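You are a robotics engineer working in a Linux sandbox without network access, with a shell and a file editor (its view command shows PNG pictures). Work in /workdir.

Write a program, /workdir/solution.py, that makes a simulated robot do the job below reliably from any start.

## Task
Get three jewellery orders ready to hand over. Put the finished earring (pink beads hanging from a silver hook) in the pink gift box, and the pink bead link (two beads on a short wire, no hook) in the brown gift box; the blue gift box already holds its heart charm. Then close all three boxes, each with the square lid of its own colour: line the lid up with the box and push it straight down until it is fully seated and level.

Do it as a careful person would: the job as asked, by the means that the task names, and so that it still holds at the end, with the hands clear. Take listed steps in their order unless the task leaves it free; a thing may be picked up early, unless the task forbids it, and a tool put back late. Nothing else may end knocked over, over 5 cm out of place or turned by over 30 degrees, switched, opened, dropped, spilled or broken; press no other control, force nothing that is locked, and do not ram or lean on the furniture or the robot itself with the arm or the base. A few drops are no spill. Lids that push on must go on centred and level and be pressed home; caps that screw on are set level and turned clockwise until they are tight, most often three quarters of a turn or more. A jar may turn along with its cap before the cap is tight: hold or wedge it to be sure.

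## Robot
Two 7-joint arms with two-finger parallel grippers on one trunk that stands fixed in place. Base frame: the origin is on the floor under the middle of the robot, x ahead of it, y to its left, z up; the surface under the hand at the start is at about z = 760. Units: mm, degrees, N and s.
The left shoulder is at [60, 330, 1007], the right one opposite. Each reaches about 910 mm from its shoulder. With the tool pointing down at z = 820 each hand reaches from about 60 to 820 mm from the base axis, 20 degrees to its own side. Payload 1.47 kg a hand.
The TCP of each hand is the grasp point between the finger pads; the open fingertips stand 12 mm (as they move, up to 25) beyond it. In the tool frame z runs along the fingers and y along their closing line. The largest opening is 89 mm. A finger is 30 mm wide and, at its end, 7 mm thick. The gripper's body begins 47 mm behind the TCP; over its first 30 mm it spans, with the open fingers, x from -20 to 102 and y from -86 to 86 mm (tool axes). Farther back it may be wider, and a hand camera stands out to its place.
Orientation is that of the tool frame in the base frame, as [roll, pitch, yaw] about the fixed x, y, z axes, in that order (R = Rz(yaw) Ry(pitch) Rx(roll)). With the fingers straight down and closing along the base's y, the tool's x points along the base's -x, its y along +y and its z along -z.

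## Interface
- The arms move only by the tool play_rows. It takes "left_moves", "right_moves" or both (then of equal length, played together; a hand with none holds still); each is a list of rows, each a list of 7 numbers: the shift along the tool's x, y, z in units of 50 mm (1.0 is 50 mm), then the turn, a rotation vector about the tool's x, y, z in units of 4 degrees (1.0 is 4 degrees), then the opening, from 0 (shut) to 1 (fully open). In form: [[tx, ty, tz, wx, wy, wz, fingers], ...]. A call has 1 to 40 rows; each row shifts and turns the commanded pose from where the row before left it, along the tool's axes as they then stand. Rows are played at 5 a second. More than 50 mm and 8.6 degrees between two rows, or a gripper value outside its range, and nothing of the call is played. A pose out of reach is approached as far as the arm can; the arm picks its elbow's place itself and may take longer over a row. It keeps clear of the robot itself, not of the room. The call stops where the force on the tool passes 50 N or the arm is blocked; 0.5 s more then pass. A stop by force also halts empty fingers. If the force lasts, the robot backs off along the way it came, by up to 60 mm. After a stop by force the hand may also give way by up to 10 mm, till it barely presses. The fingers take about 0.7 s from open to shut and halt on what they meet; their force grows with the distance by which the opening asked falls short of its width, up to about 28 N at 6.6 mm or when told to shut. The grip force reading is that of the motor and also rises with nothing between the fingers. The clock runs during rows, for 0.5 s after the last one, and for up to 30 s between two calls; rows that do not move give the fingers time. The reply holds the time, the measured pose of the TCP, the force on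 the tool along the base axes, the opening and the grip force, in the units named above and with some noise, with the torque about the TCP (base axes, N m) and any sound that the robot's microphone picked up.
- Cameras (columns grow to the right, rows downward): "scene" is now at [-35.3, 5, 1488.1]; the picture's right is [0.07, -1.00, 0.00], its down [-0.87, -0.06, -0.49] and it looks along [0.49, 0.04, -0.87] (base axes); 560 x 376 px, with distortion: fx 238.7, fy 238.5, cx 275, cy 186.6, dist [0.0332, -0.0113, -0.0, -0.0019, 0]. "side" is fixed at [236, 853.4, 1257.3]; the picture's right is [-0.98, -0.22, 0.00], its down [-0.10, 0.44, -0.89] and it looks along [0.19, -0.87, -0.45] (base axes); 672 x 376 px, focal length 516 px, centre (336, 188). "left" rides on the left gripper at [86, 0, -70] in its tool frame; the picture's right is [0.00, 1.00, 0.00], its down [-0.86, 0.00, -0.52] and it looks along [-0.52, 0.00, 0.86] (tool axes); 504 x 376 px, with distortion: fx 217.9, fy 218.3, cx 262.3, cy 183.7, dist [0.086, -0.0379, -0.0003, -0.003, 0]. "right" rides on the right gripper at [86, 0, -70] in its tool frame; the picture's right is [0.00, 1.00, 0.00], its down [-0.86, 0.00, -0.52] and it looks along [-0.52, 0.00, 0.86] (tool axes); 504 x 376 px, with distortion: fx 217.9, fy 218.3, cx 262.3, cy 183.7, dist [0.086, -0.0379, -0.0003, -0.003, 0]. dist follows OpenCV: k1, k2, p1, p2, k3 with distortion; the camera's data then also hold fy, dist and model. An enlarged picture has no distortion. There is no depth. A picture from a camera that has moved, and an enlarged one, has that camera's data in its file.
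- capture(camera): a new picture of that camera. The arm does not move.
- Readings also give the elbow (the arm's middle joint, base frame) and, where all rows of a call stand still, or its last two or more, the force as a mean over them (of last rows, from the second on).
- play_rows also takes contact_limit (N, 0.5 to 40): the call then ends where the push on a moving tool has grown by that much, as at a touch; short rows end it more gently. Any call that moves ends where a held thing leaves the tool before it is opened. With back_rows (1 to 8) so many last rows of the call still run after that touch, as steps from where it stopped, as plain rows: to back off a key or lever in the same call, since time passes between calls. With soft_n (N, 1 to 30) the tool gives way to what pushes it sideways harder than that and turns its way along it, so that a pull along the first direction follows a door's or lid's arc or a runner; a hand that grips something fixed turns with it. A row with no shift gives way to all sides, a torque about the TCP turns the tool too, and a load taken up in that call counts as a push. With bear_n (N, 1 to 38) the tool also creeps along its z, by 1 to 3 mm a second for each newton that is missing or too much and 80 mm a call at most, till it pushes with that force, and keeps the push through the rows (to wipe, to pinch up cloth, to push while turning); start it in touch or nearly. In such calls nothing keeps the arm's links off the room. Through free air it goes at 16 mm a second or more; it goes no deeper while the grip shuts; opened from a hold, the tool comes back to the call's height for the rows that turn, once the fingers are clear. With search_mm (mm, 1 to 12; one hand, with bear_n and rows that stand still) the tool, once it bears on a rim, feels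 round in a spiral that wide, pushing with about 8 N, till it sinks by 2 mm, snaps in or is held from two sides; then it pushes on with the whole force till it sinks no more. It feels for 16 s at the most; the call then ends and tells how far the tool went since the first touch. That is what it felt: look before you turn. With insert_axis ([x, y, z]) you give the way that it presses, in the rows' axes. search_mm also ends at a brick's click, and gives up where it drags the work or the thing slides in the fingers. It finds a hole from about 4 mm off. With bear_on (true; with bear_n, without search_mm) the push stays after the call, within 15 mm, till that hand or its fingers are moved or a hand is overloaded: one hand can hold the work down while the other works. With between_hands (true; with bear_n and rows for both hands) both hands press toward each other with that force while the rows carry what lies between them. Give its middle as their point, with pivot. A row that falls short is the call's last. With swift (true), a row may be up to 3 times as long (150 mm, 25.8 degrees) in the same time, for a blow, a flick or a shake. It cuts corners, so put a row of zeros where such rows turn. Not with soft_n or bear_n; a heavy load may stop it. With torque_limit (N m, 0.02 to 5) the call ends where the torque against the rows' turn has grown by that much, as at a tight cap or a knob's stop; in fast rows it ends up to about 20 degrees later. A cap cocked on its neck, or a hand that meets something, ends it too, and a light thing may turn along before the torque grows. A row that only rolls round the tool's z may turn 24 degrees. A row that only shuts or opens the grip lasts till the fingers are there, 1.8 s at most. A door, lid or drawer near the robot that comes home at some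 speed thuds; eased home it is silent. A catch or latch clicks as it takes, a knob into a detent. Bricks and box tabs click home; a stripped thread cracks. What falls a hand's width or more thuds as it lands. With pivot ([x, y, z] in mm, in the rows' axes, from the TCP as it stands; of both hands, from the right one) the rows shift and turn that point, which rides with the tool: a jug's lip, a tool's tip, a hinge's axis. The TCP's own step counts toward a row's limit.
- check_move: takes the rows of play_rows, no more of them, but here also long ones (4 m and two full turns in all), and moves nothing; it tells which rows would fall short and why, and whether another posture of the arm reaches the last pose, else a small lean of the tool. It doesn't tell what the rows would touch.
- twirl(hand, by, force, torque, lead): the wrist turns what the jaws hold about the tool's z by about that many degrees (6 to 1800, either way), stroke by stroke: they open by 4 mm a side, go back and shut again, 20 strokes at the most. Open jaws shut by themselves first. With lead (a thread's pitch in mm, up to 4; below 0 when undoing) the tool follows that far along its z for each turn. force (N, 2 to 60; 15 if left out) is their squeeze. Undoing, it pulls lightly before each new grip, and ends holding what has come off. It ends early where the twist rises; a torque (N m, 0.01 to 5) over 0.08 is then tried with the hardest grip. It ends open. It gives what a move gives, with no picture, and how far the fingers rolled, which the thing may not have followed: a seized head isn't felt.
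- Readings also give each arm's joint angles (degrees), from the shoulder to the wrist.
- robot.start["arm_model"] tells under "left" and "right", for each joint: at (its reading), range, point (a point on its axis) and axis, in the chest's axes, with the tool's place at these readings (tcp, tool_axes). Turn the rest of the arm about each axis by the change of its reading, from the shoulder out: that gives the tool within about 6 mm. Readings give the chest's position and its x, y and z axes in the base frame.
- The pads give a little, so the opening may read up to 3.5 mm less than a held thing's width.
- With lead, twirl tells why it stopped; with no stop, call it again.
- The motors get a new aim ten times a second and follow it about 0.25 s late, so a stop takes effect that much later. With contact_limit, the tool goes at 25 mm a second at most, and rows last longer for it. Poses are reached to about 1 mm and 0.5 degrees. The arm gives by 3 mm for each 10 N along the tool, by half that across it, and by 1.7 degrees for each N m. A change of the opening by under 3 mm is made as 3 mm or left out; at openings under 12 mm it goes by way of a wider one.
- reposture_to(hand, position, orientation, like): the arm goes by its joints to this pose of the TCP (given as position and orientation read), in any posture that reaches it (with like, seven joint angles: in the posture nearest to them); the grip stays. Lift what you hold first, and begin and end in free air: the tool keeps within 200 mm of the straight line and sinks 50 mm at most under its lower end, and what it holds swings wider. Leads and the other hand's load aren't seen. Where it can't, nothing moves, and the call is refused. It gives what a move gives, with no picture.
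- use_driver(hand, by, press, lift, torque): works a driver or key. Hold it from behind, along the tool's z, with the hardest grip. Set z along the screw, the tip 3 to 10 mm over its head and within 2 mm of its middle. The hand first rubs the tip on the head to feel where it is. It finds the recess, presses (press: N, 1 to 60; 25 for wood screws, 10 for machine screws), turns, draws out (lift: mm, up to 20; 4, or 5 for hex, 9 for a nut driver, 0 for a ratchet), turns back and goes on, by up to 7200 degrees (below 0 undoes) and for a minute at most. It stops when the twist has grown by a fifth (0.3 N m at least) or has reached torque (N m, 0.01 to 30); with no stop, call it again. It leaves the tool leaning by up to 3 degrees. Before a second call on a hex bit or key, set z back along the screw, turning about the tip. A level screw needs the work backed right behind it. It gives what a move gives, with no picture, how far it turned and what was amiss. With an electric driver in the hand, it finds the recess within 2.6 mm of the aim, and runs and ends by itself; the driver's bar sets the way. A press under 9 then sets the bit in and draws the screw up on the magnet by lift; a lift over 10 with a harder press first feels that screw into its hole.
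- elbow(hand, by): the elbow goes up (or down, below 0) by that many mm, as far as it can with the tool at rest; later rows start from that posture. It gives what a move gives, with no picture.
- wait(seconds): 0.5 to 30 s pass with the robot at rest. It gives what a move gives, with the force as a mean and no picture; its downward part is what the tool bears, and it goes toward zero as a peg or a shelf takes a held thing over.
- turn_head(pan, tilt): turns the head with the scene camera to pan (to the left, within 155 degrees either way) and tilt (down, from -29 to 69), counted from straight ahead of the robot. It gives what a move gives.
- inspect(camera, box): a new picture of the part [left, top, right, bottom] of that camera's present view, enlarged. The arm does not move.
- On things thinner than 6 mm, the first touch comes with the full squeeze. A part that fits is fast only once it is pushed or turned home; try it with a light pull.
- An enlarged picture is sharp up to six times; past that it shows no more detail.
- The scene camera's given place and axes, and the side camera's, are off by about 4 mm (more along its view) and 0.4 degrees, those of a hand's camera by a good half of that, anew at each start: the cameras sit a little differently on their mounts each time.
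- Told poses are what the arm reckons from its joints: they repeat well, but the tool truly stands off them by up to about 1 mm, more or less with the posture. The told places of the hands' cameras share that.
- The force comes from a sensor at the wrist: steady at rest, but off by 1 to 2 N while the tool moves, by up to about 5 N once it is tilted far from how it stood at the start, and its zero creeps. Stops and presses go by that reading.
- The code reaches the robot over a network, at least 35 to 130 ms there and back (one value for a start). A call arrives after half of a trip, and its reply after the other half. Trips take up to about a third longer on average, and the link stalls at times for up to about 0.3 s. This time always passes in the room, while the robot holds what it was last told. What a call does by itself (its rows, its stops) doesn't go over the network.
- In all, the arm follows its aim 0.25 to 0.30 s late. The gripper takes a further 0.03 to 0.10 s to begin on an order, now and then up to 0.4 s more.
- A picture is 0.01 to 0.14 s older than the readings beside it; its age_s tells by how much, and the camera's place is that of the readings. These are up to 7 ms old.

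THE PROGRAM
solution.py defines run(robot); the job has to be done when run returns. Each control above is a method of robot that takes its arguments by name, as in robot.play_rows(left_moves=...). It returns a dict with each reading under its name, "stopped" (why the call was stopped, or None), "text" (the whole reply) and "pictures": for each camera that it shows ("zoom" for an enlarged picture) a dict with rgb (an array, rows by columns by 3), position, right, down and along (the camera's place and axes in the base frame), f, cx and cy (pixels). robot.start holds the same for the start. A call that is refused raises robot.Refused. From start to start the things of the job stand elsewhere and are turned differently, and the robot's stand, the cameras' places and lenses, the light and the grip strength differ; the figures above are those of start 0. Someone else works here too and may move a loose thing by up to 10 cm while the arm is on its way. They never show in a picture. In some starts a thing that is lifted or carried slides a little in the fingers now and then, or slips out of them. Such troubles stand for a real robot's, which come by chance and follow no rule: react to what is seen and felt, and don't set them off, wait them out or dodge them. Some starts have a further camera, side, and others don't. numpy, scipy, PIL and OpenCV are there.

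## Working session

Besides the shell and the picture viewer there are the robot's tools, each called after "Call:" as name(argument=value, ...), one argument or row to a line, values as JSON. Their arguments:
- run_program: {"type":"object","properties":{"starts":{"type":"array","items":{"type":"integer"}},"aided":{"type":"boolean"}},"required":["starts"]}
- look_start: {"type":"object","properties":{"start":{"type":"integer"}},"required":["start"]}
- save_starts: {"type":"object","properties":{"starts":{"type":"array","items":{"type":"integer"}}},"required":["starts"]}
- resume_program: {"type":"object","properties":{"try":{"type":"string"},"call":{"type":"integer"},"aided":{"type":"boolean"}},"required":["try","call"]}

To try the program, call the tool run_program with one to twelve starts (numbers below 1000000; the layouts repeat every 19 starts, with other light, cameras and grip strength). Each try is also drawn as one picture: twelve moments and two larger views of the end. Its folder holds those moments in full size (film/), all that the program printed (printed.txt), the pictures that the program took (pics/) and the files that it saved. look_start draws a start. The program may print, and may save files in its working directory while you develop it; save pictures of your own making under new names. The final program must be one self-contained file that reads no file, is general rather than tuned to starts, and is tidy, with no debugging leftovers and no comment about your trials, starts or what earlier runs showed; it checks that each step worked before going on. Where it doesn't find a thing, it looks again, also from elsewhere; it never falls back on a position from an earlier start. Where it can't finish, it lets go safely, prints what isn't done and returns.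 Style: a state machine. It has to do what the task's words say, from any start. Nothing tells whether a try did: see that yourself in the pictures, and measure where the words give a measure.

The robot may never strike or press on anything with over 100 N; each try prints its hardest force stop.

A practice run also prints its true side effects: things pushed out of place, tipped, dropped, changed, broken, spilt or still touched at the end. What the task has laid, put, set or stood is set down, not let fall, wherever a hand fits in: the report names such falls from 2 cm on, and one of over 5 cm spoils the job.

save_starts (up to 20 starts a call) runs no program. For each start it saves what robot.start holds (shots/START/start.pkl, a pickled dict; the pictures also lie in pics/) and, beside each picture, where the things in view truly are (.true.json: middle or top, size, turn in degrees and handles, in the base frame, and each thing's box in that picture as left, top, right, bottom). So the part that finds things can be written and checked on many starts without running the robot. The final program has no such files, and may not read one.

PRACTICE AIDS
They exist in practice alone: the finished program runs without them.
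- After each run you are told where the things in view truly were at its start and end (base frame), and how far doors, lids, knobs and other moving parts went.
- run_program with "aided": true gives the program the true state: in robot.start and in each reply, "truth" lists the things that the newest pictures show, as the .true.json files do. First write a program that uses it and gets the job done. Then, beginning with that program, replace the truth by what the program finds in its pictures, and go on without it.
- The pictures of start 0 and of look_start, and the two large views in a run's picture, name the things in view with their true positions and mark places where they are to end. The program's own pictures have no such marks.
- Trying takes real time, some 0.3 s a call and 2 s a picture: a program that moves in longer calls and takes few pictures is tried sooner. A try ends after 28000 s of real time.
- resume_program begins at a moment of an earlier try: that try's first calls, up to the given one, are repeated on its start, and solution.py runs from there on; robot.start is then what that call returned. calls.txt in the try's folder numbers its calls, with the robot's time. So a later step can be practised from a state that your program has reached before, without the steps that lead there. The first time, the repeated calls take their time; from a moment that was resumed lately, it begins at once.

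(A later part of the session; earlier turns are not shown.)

```bash
cd /workdir && sed -n 1,700p solution.py
```

```text
"""Pack two pieces of jewellery into their gift boxes and close three boxes.

The head camera surveys the bench, the hand cameras measure each thing just
before it is touched, and a state machine checks every step before the next.
Units are mm, degrees, N and s; places are in the robot's base frame.
"""
from contextlib import suppress
from dataclasses import dataclass
from enum import Enum, auto
from functools import cached_property, partial
from itertools import product

import cv2
import numpy as np
from scipy import ndimage
from scipy.spatial.transform import Rotation

# ------------------------------------------------------------------ the things
TABLE = 760.0
BOX_HALF, BOX_HEIGHT, BOX_WALL = 35.0, 26.0, 1.5
LID_HALF, LID_HEIGHT = 37.25, 12.0
RIM = TABLE + BOX_HEIGHT
LID_LYING = TABLE + LID_HEIGHT          # top of a lid that lies on the bench
LID_SEATED = RIM + 1.5                  # top of a lid that is pressed home
BEAD_RADIUS = 3.0
# Hue of the card as (log red/green, log blue/green), relative to the grey bench.
HUES = {"pink": np.array([0.15, 0.075]),
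        "brown": np.array([0.15, -0.265]),
        "blue": np.array([-0.195, 0.03])}
LINING = np.array([0.016, -0.068])      # hue of the inside of a box
UP = np.array([0.0, 0.0, 1.0])
SIDES = [np.array(n, float) for n in ((1, 0, 0), (0, 1, 0), (-1, 0, 0), (0, -1, 0))]


def unit(v):
    return v / np.linalg.norm(v, axis=-1, keepdims=True)


def heading(yaw):
    return np.array([np.cos(np.radians(yaw)), np.sin(np.radians(yaw)), 0.0])


def wrap(angle, period=360.0):
    return (angle + period / 2) % period - period / 2


def at_height(point, z):
    return np.array([point[0], point[1], z], float)


def apart(a, b):
    return float(np.hypot(a[0] - b[0], a[1] - b[1]))


@dataclass
class Pose:
    """A frame. For a box or a lid it sits in the middle of the top."""
    p: np.ndarray
    r: Rotation

    @staticmethod
    def level(point, yaw):
        return Pose(np.array(point, float), Rotation.from_euler("z", yaw, degrees=True))

    def __mul__(self, other):
        return Pose(self.apply(other.p), self.r * other.r)

    def apply(self, points):
        return self.r.apply(points) + self.p

    def inverse(self):
        return Pose(-self.r.inv().apply(self.p), self.r.inv())

    def moved(self, shift):
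        return Pose(self.p + shift, self.r)

    @property
    def yaw(self):
        x = self.r.apply([1.0, 0, 0])
        return float(np.degrees(np.arctan2(x[1], x[0])))

    @property
    def tilt(self):
        return float(np.degrees(np.arccos(min(1.0, abs(self.r.apply(UP)[2])))))


def block(half_x, half_y, z_low, z_high):
    return np.array(list(product((-half_x, half_x), (-half_y, half_y), (z_low, z_high))), float)


def patch(half_x, y_from, y_to):
    """Points that cover a rectangle, about one for each square millimetre."""
    return np.array(list(product(np.arange(0.5 - half_x, half_x),
                                 np.arange(y_from + 0.5, y_to), [0.0])))


def outside(square, half, points):
    """How far points lie outside a square; below zero within it."""
    return np.abs(square.inverse().apply(points)[..., :2]).max(-1) - half


BOX_SOLID = block(BOX_HALF + 1, BOX_HALF + 1, -BOX_HEIGHT, 0.5)
LID_SOLID = block(LID_HALF + 0.5, LID_HALF + 0.5, -LID_HEIGHT, 0.5)


# -------------------------------------------------------------------- pictures
def log_hue(rgb):
    logs = np.log(rgb + 4.0)
    return np.stack([logs[..., 0] - logs[..., 1], logs[..., 2] - logs[..., 1]], -1)


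def log_light(rgb):
    return np.log(rgb.mean(-1) + 4.0)


def likeness(hue, colour):
    """From 0 to 1: how much a hue looks like the card of this colour."""
    size = np.linalg.norm(HUES[colour])
    axis = HUES[colour] / size
    along = hue @ axis / size
    across = np.abs(hue @ np.array([-axis[1], axis[0]])) / size
    return (np.clip(along, 0, 1) * np.clip(2.0 - across / 0.35, 0, 1)
            * np.clip(3.5 - along, 0, 1)).astype(np.float32)


def told_camera(picture):
    axes = np.column_stack([picture["right"], picture["down"], picture["along"]])
    return Pose(np.array(picture["position"], float), Rotation.from_matrix(axes))


class View:
    """A picture without distortion, together with its camera."""

    def __init__(self, picture, camera=None, known_grey=None):
        camera = camera or told_camera(picture)
        self.rgb = picture["rgb"].astype(np.float32)
        self.origin, self.axes = camera.p, camera.r.as_matrix().T
        self.f = picture["f"]
        self.centre = np.array([picture["cx"], picture["cy"]]) - 0.5
        self.clear = self.rgb.max(-1) > 0
        self.known_grey = known_grey

    @staticmethod
    def stitched(pictures):
        """One wide view out of several enlargements from the same camera pose."""
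        f = pictures[0]["f"]
        boxes = [(np.array([[0, 0], p["rgb"].shape[1::-1]]) - [p["cx"], p["cy"]]) * f / p["f"]
                 for p in pictures]
        low, high = np.min(boxes, (0, 1)), np.max(boxes, (0, 1))
        size = tuple(int(n) for n in high - low)
        total = np.zeros(size[::-1] + (4,), np.float32)
        for p, box in zip(pictures, boxes):
            scale = f / p["f"]
            to_wide = np.column_stack([scale * np.eye(2), box[0] - low + (scale - 1) / 2])
            inside = np.pad(np.ones(np.subtract(p["rgb"].shape[:2], 4), np.uint8), 2)
            weight = cv2.distanceTransform(inside, cv2.DIST_L1, 3)[..., None]
            total += cv2.warpAffine(np.dstack([p["rgb"] * weight, weight]), to_wide, size)
        rgb = total[..., :3] / np.maximum(total[..., 3:], 1e-6)
        return View({**pictures[0], "rgb": rgb, "cx": -low[0], "cy": -low[1]})

    def depth(self, points):
        return (points - self.origin) @ self.axes[2]

    def project(self, points):
        local = (points - self.origin) @ self.axes.T
        return self.f * local[..., :2] / np.maximum(local[..., 2:], 1e-3) + self.centre

    def sample(self, pixels):
        return cv2.remap(self.rgb, pixels.astype(np.float32), None, cv2.INTER_LINEAR,
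                         borderMode=cv2.BORDER_REPLICATE)

    def shows(self, pixels):
        col, row = np.moveaxis(np.round(np.clip(pixels, -1, 1e5)).astype(int), -1, 0)
        rows, cols = self.clear.shape
        inside = (col >= 0) & (col < cols) & (row >= 0) & (row < rows)
        return inside & self.clear[np.clip(row, 0, rows - 1), np.clip(col, 0, cols - 1)]

    def without(self, *solids):
        """The same view, blind where these convex solids stand in the way."""
        view = object.__new__(View)
        mask = self.clear.astype(np.uint8)
        for corners in solids:
            outline = np.clip(self.project(corners), -1e4, 1e4).astype(np.int32)
            cv2.fillConvexPoly(mask, cv2.convexHull(outline), 0)
        view.__dict__.update(self.__dict__, clear=mask > 0)
        return view

    @cached_property
    def grey(self):
        """The hue of the bare bench: the commonest one among the light pixels."""
        smooth = cv2.blur(self.rgb, (5, 5))[::4, ::4][self.clear[::4, ::4]]
        hues = log_hue(smooth[smooth.mean(-1) > 0.6 * np.median(smooth)])
        grey, radii = self.known_grey, (0.04, 0.04)
        if grey is None:
            grey, radii = np.median(hues, 0), (0.1, 0.05, 0.05)
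        for radius in radii:
            near = hues[np.linalg.norm(hues - grey, axis=1) < radius]
            grey = np.median(near, 0) if len(near) > 0.1 * len(hues) else grey
        return grey


class Plan:
    """A view redrawn as seen from above, true to scale at one height."""

    def __init__(self, view, low, high, z, step):
        self.low, self.z, self.step = np.array(low[:2], float), z, step
        x, y = np.meshgrid(np.arange(low[0], high[0], step),
                           np.arange(low[1], high[1], step), indexing="ij")
        points = np.dstack([x, y, np.full_like(x, z)])
        pixels = view.project(points)
        pixels_per_cell = step * view.f / max(view.depth(points.mean((0, 1))), 50.0)
        source = cv2.GaussianBlur(view.rgb, (0, 0), max(0.3, 0.35 * pixels_per_cell))
        self.rgb = cv2.remap(source, pixels.astype(np.float32), None, cv2.INTER_LINEAR,
                             borderMode=cv2.BORDER_REPLICATE)
        self.seen = view.shows(pixels)
        self.hue = log_hue(self.rgb) - view.grey.astype(np.float32)
        self.light = log_light(self.rgb)

    @staticmethod
    def around(view, point, radius, z, step):
        return Plan(view, point - radius, point + radius, z, step)

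    def points(self, cells):
        xy = self.low + np.asarray(cells) * self.step
        return np.concatenate([xy, np.full(xy.shape[:-1] + (1,), self.z)], -1)

    def squares(self, layer, bands, turn, least, most):
        """Best places for a square pattern: bands of (from, to, weight) round its middle."""
        reach = int(1.42 * bands[-1][1] / self.step) + 1
        x, y = np.mgrid[-reach:reach + 1, -reach:reach + 1] * self.step
        layer = np.where(self.seen, layer, 0).astype(np.float32)
        yaws, scores = np.arange(0, 90, turn), []
        for yaw in yaws:
            c, s, _ = heading(yaw)
            out = np.maximum(np.abs(c * x + s * y), np.abs(c * y - s * x))
            masks = [np.clip((np.minimum(out - a, b - out)) / self.step + 0.5, 0, 1)
                     for a, b, _ in bands]
            kernel = sum(band[2] * m / m.sum() for band, m in zip(bands, masks))
            scores.append(cv2.filter2D(layer, -1, kernel.astype(np.float32),
                                       borderType=cv2.BORDER_CONSTANT))
        best, which = np.max(scores, 0), np.argmax(scores, 0)
        peaks = np.argwhere((best == ndimage.maximum_filter(best, int(30 / self.step)))
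                            & (best > least))
        peaks = sorted(map(tuple, peaks), key=lambda cell: -best[cell])[:most]
        return [Pose.level(self.points(cell), yaws[which[cell]]) for cell in peaks]


# ---------------------------------------------------------------- edge fitting
FLAT = (1, 1, 0, 0, 0, 1)       # which of x, y, z and the three turns a fit may change
LEVEL = (1, 1, 1, 0, 0, 1)
FREE = (1, 1, 1, 1, 1, 1)
SHIFT = (1, 1, 1, 0, 0, 0)
PROFILE_STEP = 0.5              # pixels between the samples across an edge


@dataclass
class Fit:
    pose: Pose
    share: float = 0.0          # of the visible outline, the part that matches
    length: float = 0.0         # the length that matches


def slope(profiles):
    return ndimage.gaussian_filter1d(profiles, 1.0 / PROFILE_STEP, axis=1, order=1,
                                     mode="nearest") / PROFILE_STEP


def fit_edges(view, pose, outline, respond, reaches, free):
    """Move a pose till the edges of its outline lie on the peaks of a response.

    outline(pose, view) lists (start, end, outward) in the thing's own frame;
    respond(profiles, pixels per mm) rates the samples across those edges.
    """
    fit, free = Fit(pose), np.array(free, bool)
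    for reach in reaches:
        body, runs, outs = [], [], []
        for start, end, outward in outline(pose, view):
            count = max(2, int(np.linalg.norm(end - start) / 1.5))
            body += list(np.linspace(start, end, count + 2)[1:-1])
            runs += [unit(end - start)] * count
            outs += [outward] * count
        body = np.array(body)
        points = pose.apply(body)
        pixels = view.project(points)
        run = unit(view.project(points + pose.r.apply(runs)) - pixels)
        out = view.project(points + pose.r.apply(outs)) - pixels
        normal = run[:, ::-1] * [1, -1]
        across = (out * normal).sum(1)
        normal *= np.where(across < 0, -1, 1)[:, None]
        scale = view.f / max(np.median(view.depth(points)), 20.0)
        keep = view.shows(pixels - 2 * normal) & view.shows(pixels + 2 * normal)
        if keep.sum() < 8:
            return Fit(pose)
        body, pixels, normal, run = body[keep], pixels[keep], normal[keep], run[keep]
        span, margin = max(reach * scale, 1.5), 1.5 * scale + 3
        offsets = np.arange(-(span + margin), span + margin, PROFILE_STEP)
        lines = pixels[:, None] + offsets[:, None] * normal[:, None]
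        profiles = np.mean([view.sample(lines + k * max(0.5 * scale, 1) * run[:, None])
                            for k in (-1, -0.5, 0, 0.5, 1)], 0)
        response = respond(profiles, np.abs(across[keep]))
        peak = np.argmax(np.where(np.abs(offsets) <= span, response, -np.inf), 1)
        before, top, after = (response[np.arange(len(peak)), peak + k] for k in (-1, 0, 1))
        found = (top > 1) & (top >= before) & (top >= after)
        fine = 0.5 * (after - before) / np.maximum(2 * top - before - after, 1e-6)
        targets = pixels + (offsets[peak] + PROFILE_STEP * np.clip(fine, -1, 1))[:, None] * normal
        tolerance = max(0.2 * reach * scale, 0.5)
        for widen in (4, 2, 1, 1):
            points = pose.apply(body)
            pixels = view.project(points)
            misses = ((targets - pixels) * normal).sum(1)
            by_shift = np.stack([((view.project(points + 0.1 * e) - pixels) * normal).sum(1) * 10
                                 for e in np.eye(3)], 1)
            jacobian = np.hstack([by_shift, np.cross(points - pose.p, by_shift) / 40])[:, free]
            weighted = jacobian.T * found / (1 + (misses / (widen * tolerance)) ** 2) ** 2
            change = np.zeros(6)
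            change[free] = np.linalg.solve(
                weighted @ jacobian + 0.01 * scale ** 2 * np.eye(free.sum()), weighted @ misses)
            pose = Pose(pose.p + change[:3], Rotation.from_rotvec(change[3:] / 40) * pose.r)
        good = found & (np.abs(misses) < max(0.35 * scale, 0.9))
        fit = Fit(pose, good.mean(), 1.5 * good.sum())
    return fit


def any_edge(profiles, _):
    return np.linalg.norm(slope(profiles), axis=2) / (0.012 * profiles.mean((1, 2))[:, None] + 0.3)


def dark_edge(profiles, _):
    return slope(profiles.mean(2)) / 5.0


def colour_edge(view, colour):
    def respond(profiles, _):
        smooth = ndimage.uniform_filter1d(profiles, 3, axis=1)
        return -slope(likeness(log_hue(smooth) - view.grey, colour)) / 0.05
    return respond


def light_line(profiles, scales):
    """Response to a box's rim: two edges a wall apart, mostly with the lighter part between."""
    rise = slope(log_light(profiles))
    half = np.maximum(0.5 * BOX_WALL * scales, 1.0)[:, None] / PROFILE_STEP
    rows, cols = np.indices(rise.shape).astype(float)
    inner = ndimage.map_coordinates(rise, [rows, cols - half], order=1, mode="nearest")
    outer = -ndimage.map_coordinates(rise, [rows, cols + half], order=1, mode="nearest")
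    return sum(np.tanh(np.maximum(edge, -0.25 * edge) / 0.12) for edge in (inner, outer)) / 0.1


def faces_camera(pose, view, normal, half):
    return (pose.inverse().apply(view.origin) @ normal) > half


def rim_outline(pose, view):
    half = BOX_HALF - BOX_WALL / 2
    return [(half * n - (half - 1) * np.cross(UP, n), half * n + (half - 1) * np.cross(UP, n), n)
< truncated lines 356-384 >
...gh.pose, free, width)


def refit_lid(view, pose, free, width):
    """The fine part of the fit, for a lid whose place is known to a millimetre."""
    return fit_edges(view, pose, partial(lid_outline, width=width), any_edge, (1.0, 0.7), free)


# -------------------------------------------------------------- boxes and lids
def colours_at(view, points):
    """How much these points look like each colour of card; None if they are not in view."""
    pixels = view.project(points)
    pixels = pixels[view.shows(pixels)]
    if len(pixels) < 20:
        return None
    hue = log_hue(view.sample(pixels[None])[0]) - view.grey
    return {colour: float(likeness(hue, colour).mean()) for colour in HUES}


def find_boxes(view, low, high, close, expected=()):
    """The open boxes in a part of the bench, the clearest first, as (colour, pose).

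    The colour is None where the view shows none of the outer walls. A close
    view also tells the height, and has to match better.
    """
    plan = Plan(view, low, high, RIM, 1.25)
    detail = np.clip(plan.light - cv2.GaussianBlur(plan.light, (0, 0), 2.5), -0.05, 0.05) / 0.05
    bands = ((29.5, 32.5, -0.7), (33.0, 35.5, 1.0), (36.0, 38.5, -0.3))
    free, least = (LEVEL, 0.8) if close else (FLAT, 0.6)
    ranked = []
    for guess in (*expected, *plan.squares(detail, bands, 3, 0.25, 8)):
        fit = fit_box(view, guess, free)
        box, eye = fit.pose, view.origin[2] - RIM
        if fit.share < least or fit.length < 110 or abs(box.p[2] - RIM) > 6:
            continue
        spots = [BOX_HALF * n + a * np.cross(UP, n) - d * UP for n in SIDES
                 if faces_camera(box, view, n, BOX_HALF + 0.2 * eye)
                 for a in np.linspace(-30, 30, 21) for d in (7, 11, 15, 19)]
        walls = colours_at(view, box.apply(spots)) if spots else None
        if walls is None:
            ranked.append((fit.share + 0.25, None, box))
        elif max(walls.values()) > 0.3:
            colour = max(walls, key=walls.get)
            ranked.append((fit.share + 0.3 * walls[colour], colour, box))
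    return [entry[1:] for entry in sorted(ranked, key=lambda entry: -entry[0])]


def find_lid(view, colour, low, high, close):
    """The pose of this colour's lid in a part of the bench, or None.

    A close view also tells height and tilt, and finds a lid that lies on a box.
    """
    bands = ((-9.0, 35.0, 1.0), (40.0, 48.0, -0.5))
    free, heights = (FREE, (LID_LYING, LID_SEATED + 3)) if close else (FLAT, (LID_LYING,))
    fits = []
    for z in heights:
        plan = Plan(view, low, high, z, 2.0)
        fits += [fit_lid(view, guess, colour, free)
                 for guess in plan.squares(likeness(plan.hue, colour), bands, 5, 0.5, 3)]
    fits = [fit for fit in fits if fit.share > 0.53 and fit.length > 150]
    return max(fits, key=lambda fit: fit.share).pose if fits else None


def is_seated(lid, seat):
    return abs(lid.p[2] - seat) < 1.5 and lid.tilt < 1.5


# ------------------------------------------------------------------- jewellery
@dataclass
class Jewel:
    """A pair of beads. Its x axis runs along the wire, toward the hook if there is one."""
    pose: Pose
    score: float
    wire: np.ndarray            # points of the bare wire that hangs on the beads

    @property
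    def kind(self):
        return "earring" if len(self.wire) > 25 else "link"


def disc(radius):
    size = 2 * int(round(radius)) + 1
    return cv2.getStructuringElement(cv2.MORPH_ELLIPSE, (size, size))


def attached_wire(view, beads):
    """Thin dark lines that run on from the beads, beyond their own loops."""
    plan = Plan.around(view, beads.p, 40, TABLE + 1.5, 0.5)
    light = cv2.GaussianBlur(plan.light, (0, 0), 0.7)
    dark = cv2.morphologyEx(light, cv2.MORPH_BLACKHAT, disc(4))
    thin = plan.seen & (dark > max(0.08, 3.5 * np.median(dark)))
    points = plan.points(np.moveaxis(np.indices(dark.shape), 0, -1))
    along, across, _ = np.moveaxis((points - beads.p) @ beads.r.as_matrix(), -1, 0)
    core = (np.abs(along) < 8) & (np.abs(across) < 2.5)
    labels, _ = ndimage.label(cv2.dilate(thin.astype(np.uint8), disc(3)) | core)
    return points[thin & (labels == labels[core][0]) & (np.hypot(along, across) > 12.5)]


def find_jewels(view, low, high, step, least):
    """Pairs of pink beads in a part of the bench, the likeliest first."""
    plan = Plan(view, low, high, TABLE + BEAD_RADIUS, step)
    hue = cv2.GaussianBlur(plan.hue, (0, 0), 0.8 / step)
    magenta = np.minimum(hue.sum(2), 3 * hue[..., 1] + 0.35)
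    spots = cv2.morphologyEx(magenta, cv2.MORPH_TOPHAT, disc(6 / step))
    pink = np.clip(np.minimum(spots, magenta + 0.1) / 0.25, 0, 1) * plan.seen
    pink *= (hue[..., 0] < 0.45) & (plan.light > np.median(plan.light[plan.seen]) - 1.1)
    tints = [np.abs(hue - bare).max(2) for bare in (0.0, LINING, np.median(hue[plan.seen], 0))]
    not_bare = np.clip(np.min(tints, 0) / 0.06 - 0.5, 0, 1)
    reach = int(16 / step)
    x, y = np.mgrid[-reach:reach + 1, -reach:reach + 1] * step

    def mean(layer, weights):
        return cv2.filter2D(layer.astype(np.float32), -1, weights / weights.sum())

    yaws, scores, run_on = np.arange(0, 180, 15), [], []
    for yaw in yaws:
        c, s, _ = heading(yaw)
        along, across = c * x + s * y, c * y - s * x
        before, one, other, after = (mean(pink, np.exp(-((along - at) ** 2 + across ** 2) / 4.5))
                                     for at in (-13, -3.7, 3.7, 13))
        out = np.hypot(np.maximum(np.abs(along) - 4, 0), across)
        around = mean(pink, np.exp(-(out - 7.5) ** 2 / 2))
        scores.append(np.sqrt(np.maximum(one * other, 0)) - around)
        run_on.append(np.maximum(before, after))        # as on the wall of the pink box
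    best = np.max(scores, 0) - 0.6 * mean(not_bare, np.exp(-(np.hypot(x, y) - 12) ** 2 / 8))
    peaks = np.argwhere((best == ndimage.maximum_filter(best, int(16 / step))) & (best > least))
    best -= 0.7 * np.take_along_axis(np.array(run_on), np.argmax(scores, 0)[None], 0)[0]
    peaks = [cell for cell in map(tuple, peaks) if best[cell] > least]
    jewels = []
    for cell in sorted(peaks, key=lambda cell: -best[cell])[:8]:
        turns = np.array([score[cell] for score in scores])
        yaw = np.degrees(np.angle(turns @ np.exp(2j * np.radians(yaws)))) / 2
        centre = plan.points(cell)
        wire = attached_wire(view, Pose.level(centre, yaw))
        if ((wire - centre) @ heading(yaw)).sum() < 0:
            yaw += 180
        jewels.append(Jewel(Pose.level(centre, yaw), float(best[cell]), wire))
    return jewels


class Clutter:
    """A map of what lies on the bench: 1 on solid things, a little on wires and edges."""

    def __init__(self, view, low, high, step):
        plan = self.plan = Plan(view, low, high, TABLE + 2, step)
        light = cv2.GaussianBlur(plan.light, (0, 0), 1.0)
        coloured = np.abs(cv2.GaussianBlur(plan.hue, (0, 0), 1.5)).max(2) > 0.12
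        dark = light < np.percentile(light[plan.seen], 70) - 0.8
        solid = cv2.morphologyEx((coloured | dark).astype(np.uint8), cv2.MORPH_OPEN, disc(3))
        lines = ((np.hypot(*np.gradient(light)) > 0.035) & plan.seen).astype(np.uint8)
        lumps = cv2.morphologyEx(cv2.morphologyEx(lines, cv2.MORPH_CLOSE, disc(1)),
                                 cv2.MORPH_OPEN, disc(4))
        self.layer = np.maximum(solid * plan.seen | lumps, 0.15 * lines)

    def at(self, points):
        cells = (points[..., :2] - self.plan.low) / self.plan.step
        return ndimage.map_coordinates(self.layer, np.moveaxis(cells, -1, 0), order=1)


# -------------------------------------------------------------------- the arms
# A hand's pose is upright here: z up from the TCP, y along the closing line and
# x away from the hand camera. TOOL turns that into the robot's own tool frame.
TOOL = Pose(np.zeros(3), Rotation.from_euler("y", 180, degrees=True))
FULL_OPENING = 88.8
FINGER_HALF, FINGER_THICK, FINGER_THICK_ABOVE = 15.0, 7.2, 12.4
ARM_LENGTH, WRIST_OFFSET, HAND_LENGTH = 640.0, 76.0, 247.0
MOST_LEAN, EASY_LEAN = 25.0, 12.0
PARK_JOINTS = [-136, 65, 137, 130, -39, 104, -124]  # a posture from which the whole bench is open
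AIM_STEPS = np.array([1, 1, 1, 0.5, 0.5, 0.5])      # the arm's resolution in place and turn
CRUISE, LOOK = TABLE + 170, TABLE + 75      # TCP heights for long moves and for close looks


class Setback(Exception):
    """A step did not work out. It may name the state from which to try again at once."""

    def __init__(self, what, resume=None):
        super().__init__(what)
        self.resume = resume


def finger_reach(opening):
    """How far the fingertips stand beyond the TCP; they swing on 55 mm links."""
    return np.sqrt(55.0 ** 2 - (opening / 2 - 9.0) ** 2) - 29.7


def finger_outline(pose, view):
    """The edges of the open fingertips that the hand camera sees against the bench."""
    x, z = -FINGER_HALF, -finger_reach(FULL_OPENING)
    edges = []
    for side in (1, -1):
        pad, back = side * (FULL_OPENING / 2 + 1.1), side * (FULL_OPENING / 2 + FINGER_THICK)
        edges += [((x, back - 4.8 * side, z), (x, back - 1.2 * side, z), (-1, 0, -1)),
                  ((x, back, z + 1), (x, back, z + 15), (0, side, 0)),
                  ((x + 4, pad, z), (-x - 4, pad, z), (0, -side, 0))]
    return np.array(edges, float)


class Arm:
    def __init__(self, robot, name):
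        self.robot, self.name = robot, name
        self.side = 1 if name == "left" else -1
        self.shoulder = np.array([60.0, 330.0 * self.side, 1007.0])
        self.reading = robot.start
        self.asked = FULL_OPENING
        self.lens = robot.start["pictures"][name]
        self.mount = self.pose.inverse() * told_camera(self.lens)
        self.grey = View(self.lens).grey
        self.match = 0.62           # the fit that a new calibration has to beat
        self.parked = False

    @property
    def pose(self):
        turn = Rotation.from_euler("xyz", self.reading[self.name + "_orientation"], degrees=True)
        return Pose(np.array(self.reading[self.name + "_position"], float), turn) * TOOL

    @property
    def opening(self):
        return self.reading[self.name + "_opening"]

    @property
    def squeeze(self):
        return self.reading[self.name + "_grasp_force"]

    @property
    def tips(self):
        return self.pose.apply(-finger_reach(self.opening) * UP)

    # Reach
    def lean(self, point):
        """The least outward lean of the hand that brings the TCP to this point."""
        angles = np.radians(np.arange(0, 60, 0.25))
        out = (apart(point, self.shoulder) - HAND_LENGTH * np.sin(angles)
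               - WRIST_OFFSET * np.cos(angles))
        up = (point[2] - self.shoulder[2] + HAND_LENGTH * np.cos(angles)
              - WRIST_OFFSET * np.sin(angles))
        return float(np.degrees(min(angles[np.hypot(out, up) <= ARM_LENGTH], default=np.pi / 2)))

    def reaches(self, point, lean=MOST_LEAN):
        return (self.lean(at_height(point, TABLE + 40)) <= lean
                and apart(point, self.shoulder) > 150)

    def azimuth(self, point):
        return np.degrees(np.arctan2(point[1] - self.shoulder[1], point[0] - self.shoulder[0]))

    def stance(self, point, yaw, below=0.0):
        """The most upright pose that has the spot so far below the TCP at this point."""
        across = np.cross(heading(self.azimuth(point)), UP)
        lean = Rotation.from_rotvec(across * self.lean(point + below * UP), degrees=True)
        turn = lean * Rotation.from_euler("z", yaw, degrees=True)
        return Pose(point + turn.apply(below * UP), turn)

    def pitch_for(self, point, yaw):
        """The lean about the closing line alone that brings the hand here with reach to spare."""
        azimuth = self.azimuth(point)
        lean = self.lean(at_height(point, RIM + 30) + 10 * heading(azimuth))
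        return float(np.clip(-lean / np.cos(np.radians(yaw - azimuth)), -20, 20))

    def yaw_for(self, point, yaw, period):
        """Of the yaws a period apart, the first that the wrist can take at this point."""
        least = self.azimuth(point) + 20 * self.side
        return least + self.side * (self.side * (yaw - least) % period)

    # Motion
    def coordinates(self, pose):
        """Place, lean and yaw, with the yaw counted the way that the wrist can turn."""
        up = pose.r.apply(UP)
        lean = np.cross(UP, up) / np.sinc(np.arccos(min(up[2], 1.0)) / np.pi)
        yaw = Pose(pose.p, Rotation.from_rotvec(-lean) * pose.r).yaw
        middle = self.azimuth(pose.p) + 130 * self.side
        return np.array([*pose.p, *np.degrees(lean[:2]), middle + wrap(yaw - middle)])

    @staticmethod
    def pose_at(coordinates):
        lean = Rotation.from_rotvec([*coordinates[3:5], 0], degrees=True)
        return Pose(coordinates[:3], lean * Rotation.from_euler("z", coordinates[5], degrees=True))

    def play(self, rows, **options):
        self.parked = False
        for first in range(0, len(rows), 40):
            batch = [[*map(float, row), self.asked / FULL_OPENING] for row in rows[first:][:40]]
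            self.reading = self.robot.play_rows(**{self.name + "_moves": batch}, **options)
            if self.reading["stopped"]:
                break
        return self.reading["stopped"]

    def move(self, *waypoints, step=40.0, **options):
        """Straight lines from where the hand is; tells why it was stopped, if it was."""
        stations = [self.coordinates(pose) for pose in (self.pose, *waypoints)]
        path = stations[:1]
        for a, b in zip(stations, stations[1:]):
            count = max(np.linalg.norm((b - a)[:3]) / step, np.linalg.norm((b - a)[3:]) / 7.5)
            path += list(np.linspace(a, b, int(count) + 2)[1:])
        poses = [self.pose_at(station) * TOOL for station in path]
        steps = [a.inverse() * b for a, b in zip(poses, poses[1:])]
        return self.play([[*s.p / 50, *s.r.as_rotvec(degrees=True) / 4] for s in steps], **options)

    def miss(self, target):
        error = target.inverse() * self.pose
        return np.linalg.norm(error.p), np.degrees(error.r.magnitude())

    def go(self, *waypoints, step=40.0):
        """Move through free air, and make sure that the hand got there."""
        for path in (waypoints, waypoints[-1:]):
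            stopped = self.move(*path, step=step)
            if stopped:
                raise Setback(f"the {self.name} arm was stopped: {stopped}")
            if max(self.miss(waypoints[-1])) < 3.0:
                return
        raise Setback(f"the {self.name} arm fell short of its aim")

    def above(self, pose, height):
        return self.stance(at_height(pose.p, height), self.coordinates(pose)[5])

    def travel(self, target, height, step=40.0):
        """Go to a pose, crossing the bench with the TCP no lower than this height."""
        path = [self.above(pose, height) for pose in (self.pose, target) if pose.p[2] < height - 3]
        self.go(*path, target, step=step)
```

```bash
cd /workdir && sed -n 700,1050p solution.py
```

```text
        self.go(*path, target, step=step)

    def hover(self, point, yaw, height=LOOK, beyond=0.0, step=40.0):
        """Stand over a point, or so far beyond it that the camera has a free view."""
        target = self.stance(at_height(point, height) + beyond * heading(yaw), yaw)
        self.travel(target, CRUISE if self.parked else height, step)

    def settle(self, target, points):
        """Bring points of the hand right over where the target has them.

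        The arm takes its aim in coarse steps, so a lean of up to a degree makes up the rest.
        Its joints have some play, so it comes in from above each time.
        """
        def miss(pose):
            return np.abs((target.inverse() * pose).apply(points) - points)[:, :2].max()

        near, leans = (-1, 0, 1), (-2, -1, 0, 1, 2)
        trims = np.array(list(product(near, near, [0], leans, leans, [0])))
        for tolerance in np.linspace(0.35, 0.7, 8):
            if miss(self.pose) < tolerance:
                return
            here = self.coordinates(self.pose)
            nearest = np.round((self.coordinates(target) - here) / AIM_STEPS)
            poses = [self.pose_at(here + (nearest + trim) * AIM_STEPS) for trim in trims]
            costs = [miss(pose) for pose in poses] + 0.025 * (trims[:, 3:] ** 2).sum(1)
            best = poses[np.argmin(costs)]
            self.go(best.moved(6 * UP), best, step=2)

    def touch(self, target, force=3.0, step=2.0):
        """Move gently toward a pose; tells whether something was met on the way."""
        return bool(self.move(target, step=step, contact_limit=force))

    def grip(self, opening, sink=0.0, aside=0.0):
        self.asked = opening
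        self.play([[0, aside / 50, sink / 50, 0, 0, 0]] + [[0] * 6] * (4 if sink or aside else 1))

    def park(self):
        """Take the arm out of the head camera's view and the other arm's way."""
        if self.parked:
            return
        if self.pose.p[2] < CRUISE:
            self.move(self.above(self.pose, CRUISE))
        self.asked = FULL_OPENING
        place = Pose.level([300, 500 * self.side, 1060], 45 * self.side)
        if self.pose.p[2] < 1000:
            self.move(self.above(self.pose.moved(0.4 * (place.p - self.pose.p)), 1000))
        try:
            self.reading = self.robot.reposture_to(
                hand=self.name, position=place.p.tolist(), like=PARK_JOINTS,
                orientation=(place * TOOL).r.as_euler("xyz", degrees=True).tolist())
        except self.robot.Refused:
            self.move(place)
        self.parked = True

    # Sight
    def picture_of(self, points):
        """An enlarged view from the hand camera, just wide enough for these points."""
        camera = self.pose * self.mount
        local = camera.inverse().apply(points)
        pixels = (self.lens["f"] * local[:, :2] / np.maximum(local[:, 2:], 20)
                  + [self.lens["cx"], self.lens["cy"]])
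        whole = np.array(self.lens["rgb"].shape[1::-1])
        low, high = np.clip([pixels.min(0) - 6, pixels.max(0) + 6], 0, whole)
        size = whole * max(0.17, *((high - low) / whole))
        corner = np.clip((low + high - size) / 2, 0, whole - size)
        box = [int(n) for n in (*corner, *corner + size)]
        reply = self.robot.inspect(camera=self.name, box=box)
        return View(reply["pictures"]["zoom"], camera, self.grey)

    def calibrate(self):
        """Put the camera where its view of the open fingertips says that it is."""
        hand = self.pose
        view = self.picture_of(hand.apply(block(FINGER_HALF, 58, -15, 5)))
        fit = fit_edges(view, hand, finger_outline, dark_edge, (7, 4, 2, 1, 0.7), SHIFT)
        if fit.share > self.match:
            self.mount = self.mount.moved(hand.r.inv().apply(hand.p - fit.pose.p))
            self.match = fit.share

    def look(self, points):
        """A view of these points that is blind where the fingers are in the way."""
        if self.match < 0.85 and self.opening > FULL_OPENING - 1:
            self.calibrate()
        z = -finger_reach(self.opening)
        fingers = [block(FINGER_HALF + 1, thick / 2 + 1, z + start - 1, z + 60)
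                   + [0, side * (self.opening + thick) / 2, 0] for side in (1, -1)
                   for thick, start in ((FINGER_THICK, 0), (FINGER_THICK_ABOVE, 17), (50, 40))]
        return self.picture_of(points).without(*map(self.pose.apply, fingers))

    def look_around(self, point, radius):
        return self.look(at_height(point, TABLE) + block(radius, radius, 0, 10))


# --------------------------------------------------------------------- the job
BENCH = np.array([170.0, -620.0]), np.array([880.0, 660.0])
ORDERS = {"earring": "pink", "link": "brown"}
TRIES = 8                       # setbacks that one step may have before it is given up
BEAD_FLATS = 6.2                # the most that the fingers read on the beads' flat faces
LID_OPENING = 81.0
LID_GRIP = 72.9                 # a light grip: a squeezed lid is too narrow for its box
PRESS = 12.0


class State(Enum):
    """Each state is the method of Job with the same name; it returns the next state.

    SURVEY -> CHOOSE, which goes to SEARCH while a thing is missing, and else to
        FIND_JEWEL -> PICK_JEWEL -> PUT_JEWEL -> CHECK_JEWEL -> CHOOSE, or to
        FIND_LID -> PICK_LID -> ALIGN_LID -> PUSH_LID -> PRESS_LID -> CHECK_LID -> CHOOSE.
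    A failed check leads to RECOVER, and from there to SURVEY or FIND_DROPPED.
    """
    SURVEY = auto()
    SEARCH = auto()
    CHOOSE = auto()
    FIND_JEWEL = auto()
    PICK_JEWEL = auto()
    PUT_JEWEL = auto()
    CHECK_JEWEL = auto()
    FIND_DROPPED = auto()
    FIND_LID = auto()
    PICK_LID = auto()
    ALIGN_LID = auto()
    PUSH_LID = auto()
    PRESS_LID = auto()
    CHECK_LID = auto()
    RECOVER = auto()
    FINISH = auto()


@dataclass
class Load:
    """What a hand holds: its pose in the hand, and where it lay."""
    in_hand: Pose
    lay_at: Pose


class Job:
    def __init__(self, robot):
        self.robot = robot
        self.arms = [Arm(robot, "left"), Arm(robot, "right")]
        self.todo = [*ORDERS, *HUES]            # two pieces to pack, then three boxes to close
        self.given_up = []
        self.setbacks = 0                       # of the present step, as are the next two
        self.false_leads, self.failed_grasps = [], []
        self.boxes, self.lids, self.leads = {}, {}, []      # the overview of the bench
        self.clutter = None
        self.box = self.lid = self.jewel = self.view = None     # seen from close by
        self.rim = RIM                          # its height as the working arm reckons it
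        self.load = self.lost_at = None

    def run(self):
        state = State.SURVEY
        while state is not State.FINISH:
            try:
                state = getattr(self, state.name.lower())()
            except Exception as trouble:
                state = self.after_setback(trouble)
        self.finish()

    def after_setback(self, trouble):
        """Try again at once where the setback says so, but every fourth time from the top."""
        print(f"{self.step}: {trouble}")
        self.setbacks += 1
        if self.setbacks > TRIES + 1:
            return State.FINISH
        if isinstance(trouble, Setback) and trouble.resume and self.setbacks % 4:
            return trouble.resume
        return State.RECOVER

    @property
    def step(self):
        return self.todo[0]

    @property
    def colour(self):
        return ORDERS.get(self.step, self.step)

    @property
    def seat(self):
        return self.rim + BOX_WALL

    def next_step(self):
        self.todo.pop(0)
        self.setbacks, self.false_leads, self.failed_grasps = 0, [], []
        return State.CHOOSE

    def take_arm(self, source, goal):
        """Work with the arm that best reaches both places, or at least the first."""
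        self.arm = min(self.arms, key=lambda arm: (
            not arm.reaches(source), not arm.reaches(source, EASY_LEAN),
            max(apart(arm.shoulder, p) for p in (source, goal))))
        for arm in self.arms:
            if arm is not self.arm:
                arm.park()

    # The overview
    def note(self, view, low, high, close):
        """Add what a view shows of the things that are still needed."""
        for colour, box in find_boxes(view, low, high, close)[::-1]:
            if colour:
                self.boxes[colour] = box
        for colour in set(HUES) & set(self.todo):
            lid = find_lid(view, colour, low, high, close)
            if lid:
                self.lids[colour] = lid
        if self.step in ORDERS:
            self.leads += [jewel for jewel in find_jewels(view, low, high, 1.0, 0.25)
                           if any(arm.reaches(jewel.pose.p) for arm in self.arms)]

    def ruled_out(self, point):
        return any(apart(point, spot) < 25 for spot in self.false_leads)

    def in_filled_box(self, point):
        return any(outside(self.boxes[colour], BOX_HALF + 3, point) < 0
                   for piece, colour in ORDERS.items()
                   if piece not in self.todo and colour in self.boxes)

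    def open_leads(self):
        """Places where the present piece may lie."""
        return [lead for lead in self.leads
                if not self.ruled_out(lead.pose.p) and not self.in_filled_box(lead.pose.p)]

    def has_leads(self):
        return self.colour in self.boxes and (
            self.open_leads() if self.step in ORDERS else self.colour in self.lids)

    def survey(self):
        """With both arms parked, find the boxes, lids and beads with the head camera."""
        for arm in self.arms:
            arm.park()
        self.robot.turn_head(pan=0, tilt=55)
        tiles = [self.robot.inspect(camera="scene", box=[u, v, u + 140, v + 94])["pictures"]["zoom"]
                 for v in (110, 185) for u in (80, 200, 320)]
        view = View.stitched(tiles)
        self.lids, self.leads = {}, []
        self.note(view, *BENCH, close=False)
        known = ([pose.apply(1.1 * BOX_SOLID) for pose in self.boxes.values()]
                 + [pose.apply(1.1 * LID_SOLID) for pose in self.lids.values()])
        self.clutter = Clutter(view.without(*known), *BENCH, 1.0)
        return State.CHOOSE

    def search(self):
        """Look over the bench with the hand cameras for what the head camera missed."""
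        spots = [np.array([x, y, TABLE]) for y in (-130, -400, 130, 400) for x in (400, 650)]
        if self.colour in self.boxes:
            spots.insert(0, self.boxes[self.colour].p)
        for spot in spots:
            self.take_arm(spot, spot)
            self.arm.hover(spot, self.arm.yaw_for(spot, 0, 1), CRUISE + 30, beyond=50)
            self.note(self.arm.look_around(spot, 150), spot - 190, spot + 190, close=True)
            if self.has_leads():
                return State.CHOOSE
        self.false_leads = []
        raise Setback("a thing is nowhere to be seen")

    def choose(self):
        if not self.todo:
            return State.FINISH
        if not self.has_leads():
            return State.SEARCH
        return State.FIND_JEWEL if self.step in ORDERS else State.FIND_LID

    def roomy_yaw(self, square):
        """The hand's yaw, in line with a box or lid, with the least pitch and the most room."""
        others = [pose for pose in (*self.boxes.values(), *self.lids.values())
                  if apart(pose.p, square.p) > 30]
        finger = patch(FINGER_HALF + 2, LID_HALF + 2, LID_OPENING / 2 + FINGER_THICK_ABOVE + 2)

        def crowding(yaw):
            points = Pose.level(square.p, yaw).apply(np.vstack([finger, -finger]))
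            overlap = sum(np.maximum(-outside(pose, LID_HALF, points), 0).sum() for pose in others)
            return max(0.0, overlap + self.clutter.at(points).sum() - 15)

        first = self.arm.yaw_for(square.p, square.yaw, 90)
        yaws = sorted((first, first + 90 * self.arm.side), key=lambda yaw: (
            abs(self.arm.pitch_for(square.p, yaw)) // 4, crowding(yaw)))
        return yaws[any(apart(failed, square.p) < 10 for failed in self.failed_grasps[-1:])
                    and len(self.failed_grasps) % 2]

    def free_spot(self):
        """A bare place that both hands reach, no nearer the bench's edge than the boxes are."""
        pad = patch(60, -60, 60)[::7]
        squares = [*self.boxes.values(), *self.lids.values()]
        edge = min(square.p[0] for square in squares)
        spots = [np.array([edge + x, y, TABLE])
                 for x in range(0, 241, 20) for y in range(-200, 201, 20)]
        spots = [spot for spot in spots if all(arm.reaches(spot, 5) for arm in self.arms)]
        return min(spots, key=lambda spot: self.clutter.at(spot + pad).sum() + sum(
            np.count_nonzero(outside(square, LID_HALF + 15, spot + pad) < 0) for square in squares))

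    # Carrying
    def held(self):
        return self.arm.pose * self.load.in_hand

    def sight_box(self, expected, radius):
        """The box of the present colour near its last place, as the hand camera sees it now."""
        point = expected.p
        lid = [self.held().apply(LID_SOLID)] if self.step in HUES else []
        self.view = self.arm.look(np.vstack([point + block(radius, radius, 0, 0), *lid]))
        if lid:
            lid = [self.measure_held_lid().apply(LID_SOLID)]
        elif self.arm.opening < BEAD_RADIUS:
            raise Setback("it slipped out of the fingers")
        others = [box for colour, box in self.boxes.items() if colour != self.colour]
        for colour, box in find_boxes(self.view.without(*lid), point - radius - 25,
                                      point + radius + 25, True, [expected]):
            if colour == self.colour or not (colour or any(apart(box.p, o.p) < 40 for o in others)):
                return box
        return None

    def scan_for_box(self, expected, yaw, height):
        for beyond in (40, 110, -30, 180):
            self.arm.hover(expected.p, yaw, height, beyond, step=25)
            box = self.sight_box(expected, 150)
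            if box:
                return box
        del self.boxes[self.colour]
        raise Setback(f"the {self.colour} box is not where it was")

    def approach_box(self, height, beyond):
        """Stand over the box, in line with it, till two looks at it agree."""
        box, last = self.boxes[self.colour], None
        for _ in range(6):
            if not self.arm.reaches(box.p, EASY_LEAN):      # lay the load out for the other hand
                self.load.lay_at = Pose.level(self.free_spot(), 0)
                raise Setback(f"the {self.colour} box is out of this hand's reach")
            roomy = self.roomy_yaw(self.boxes[self.colour])
            yaw = roomy + wrap(box.yaw - roomy, 90)
            self.arm.hover(box.p, yaw, height, beyond, step=25)
            box = self.sight_box(box, 50) or self.scan_for_box(box, yaw, height)
            if apart(box.p, self.boxes[self.colour].p) > 20:
                self.boxes[self.colour] = Pose.level(at_height(box.p, RIM), box.yaw)
            elif last and apart(box.p, last.p) < 0.8:
                self.box = Pose.level(box.p, yaw + wrap(box.yaw - yaw, 90))
                self.rim = box.p[2]
                return
            last = box
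        raise Setback(f"the {self.colour} box can't be measured")

    def let_go(self, opening):
        self.arm.grip(opening)
        self.load = None
        self.arm.go(self.arm.pose.moved(25 * UP), self.arm.above(self.arm.pose, LOOK + 10), step=15)
        self.arm.asked = FULL_OPENING

    # Jewellery
    def in_own_box(self, jewel):
        box = self.boxes[self.colour]
        return outside(box, BOX_HALF, jewel.pose.p) < 0 and not self.ruled_out(box.p)

    def is_wanted(self, jewel):
```

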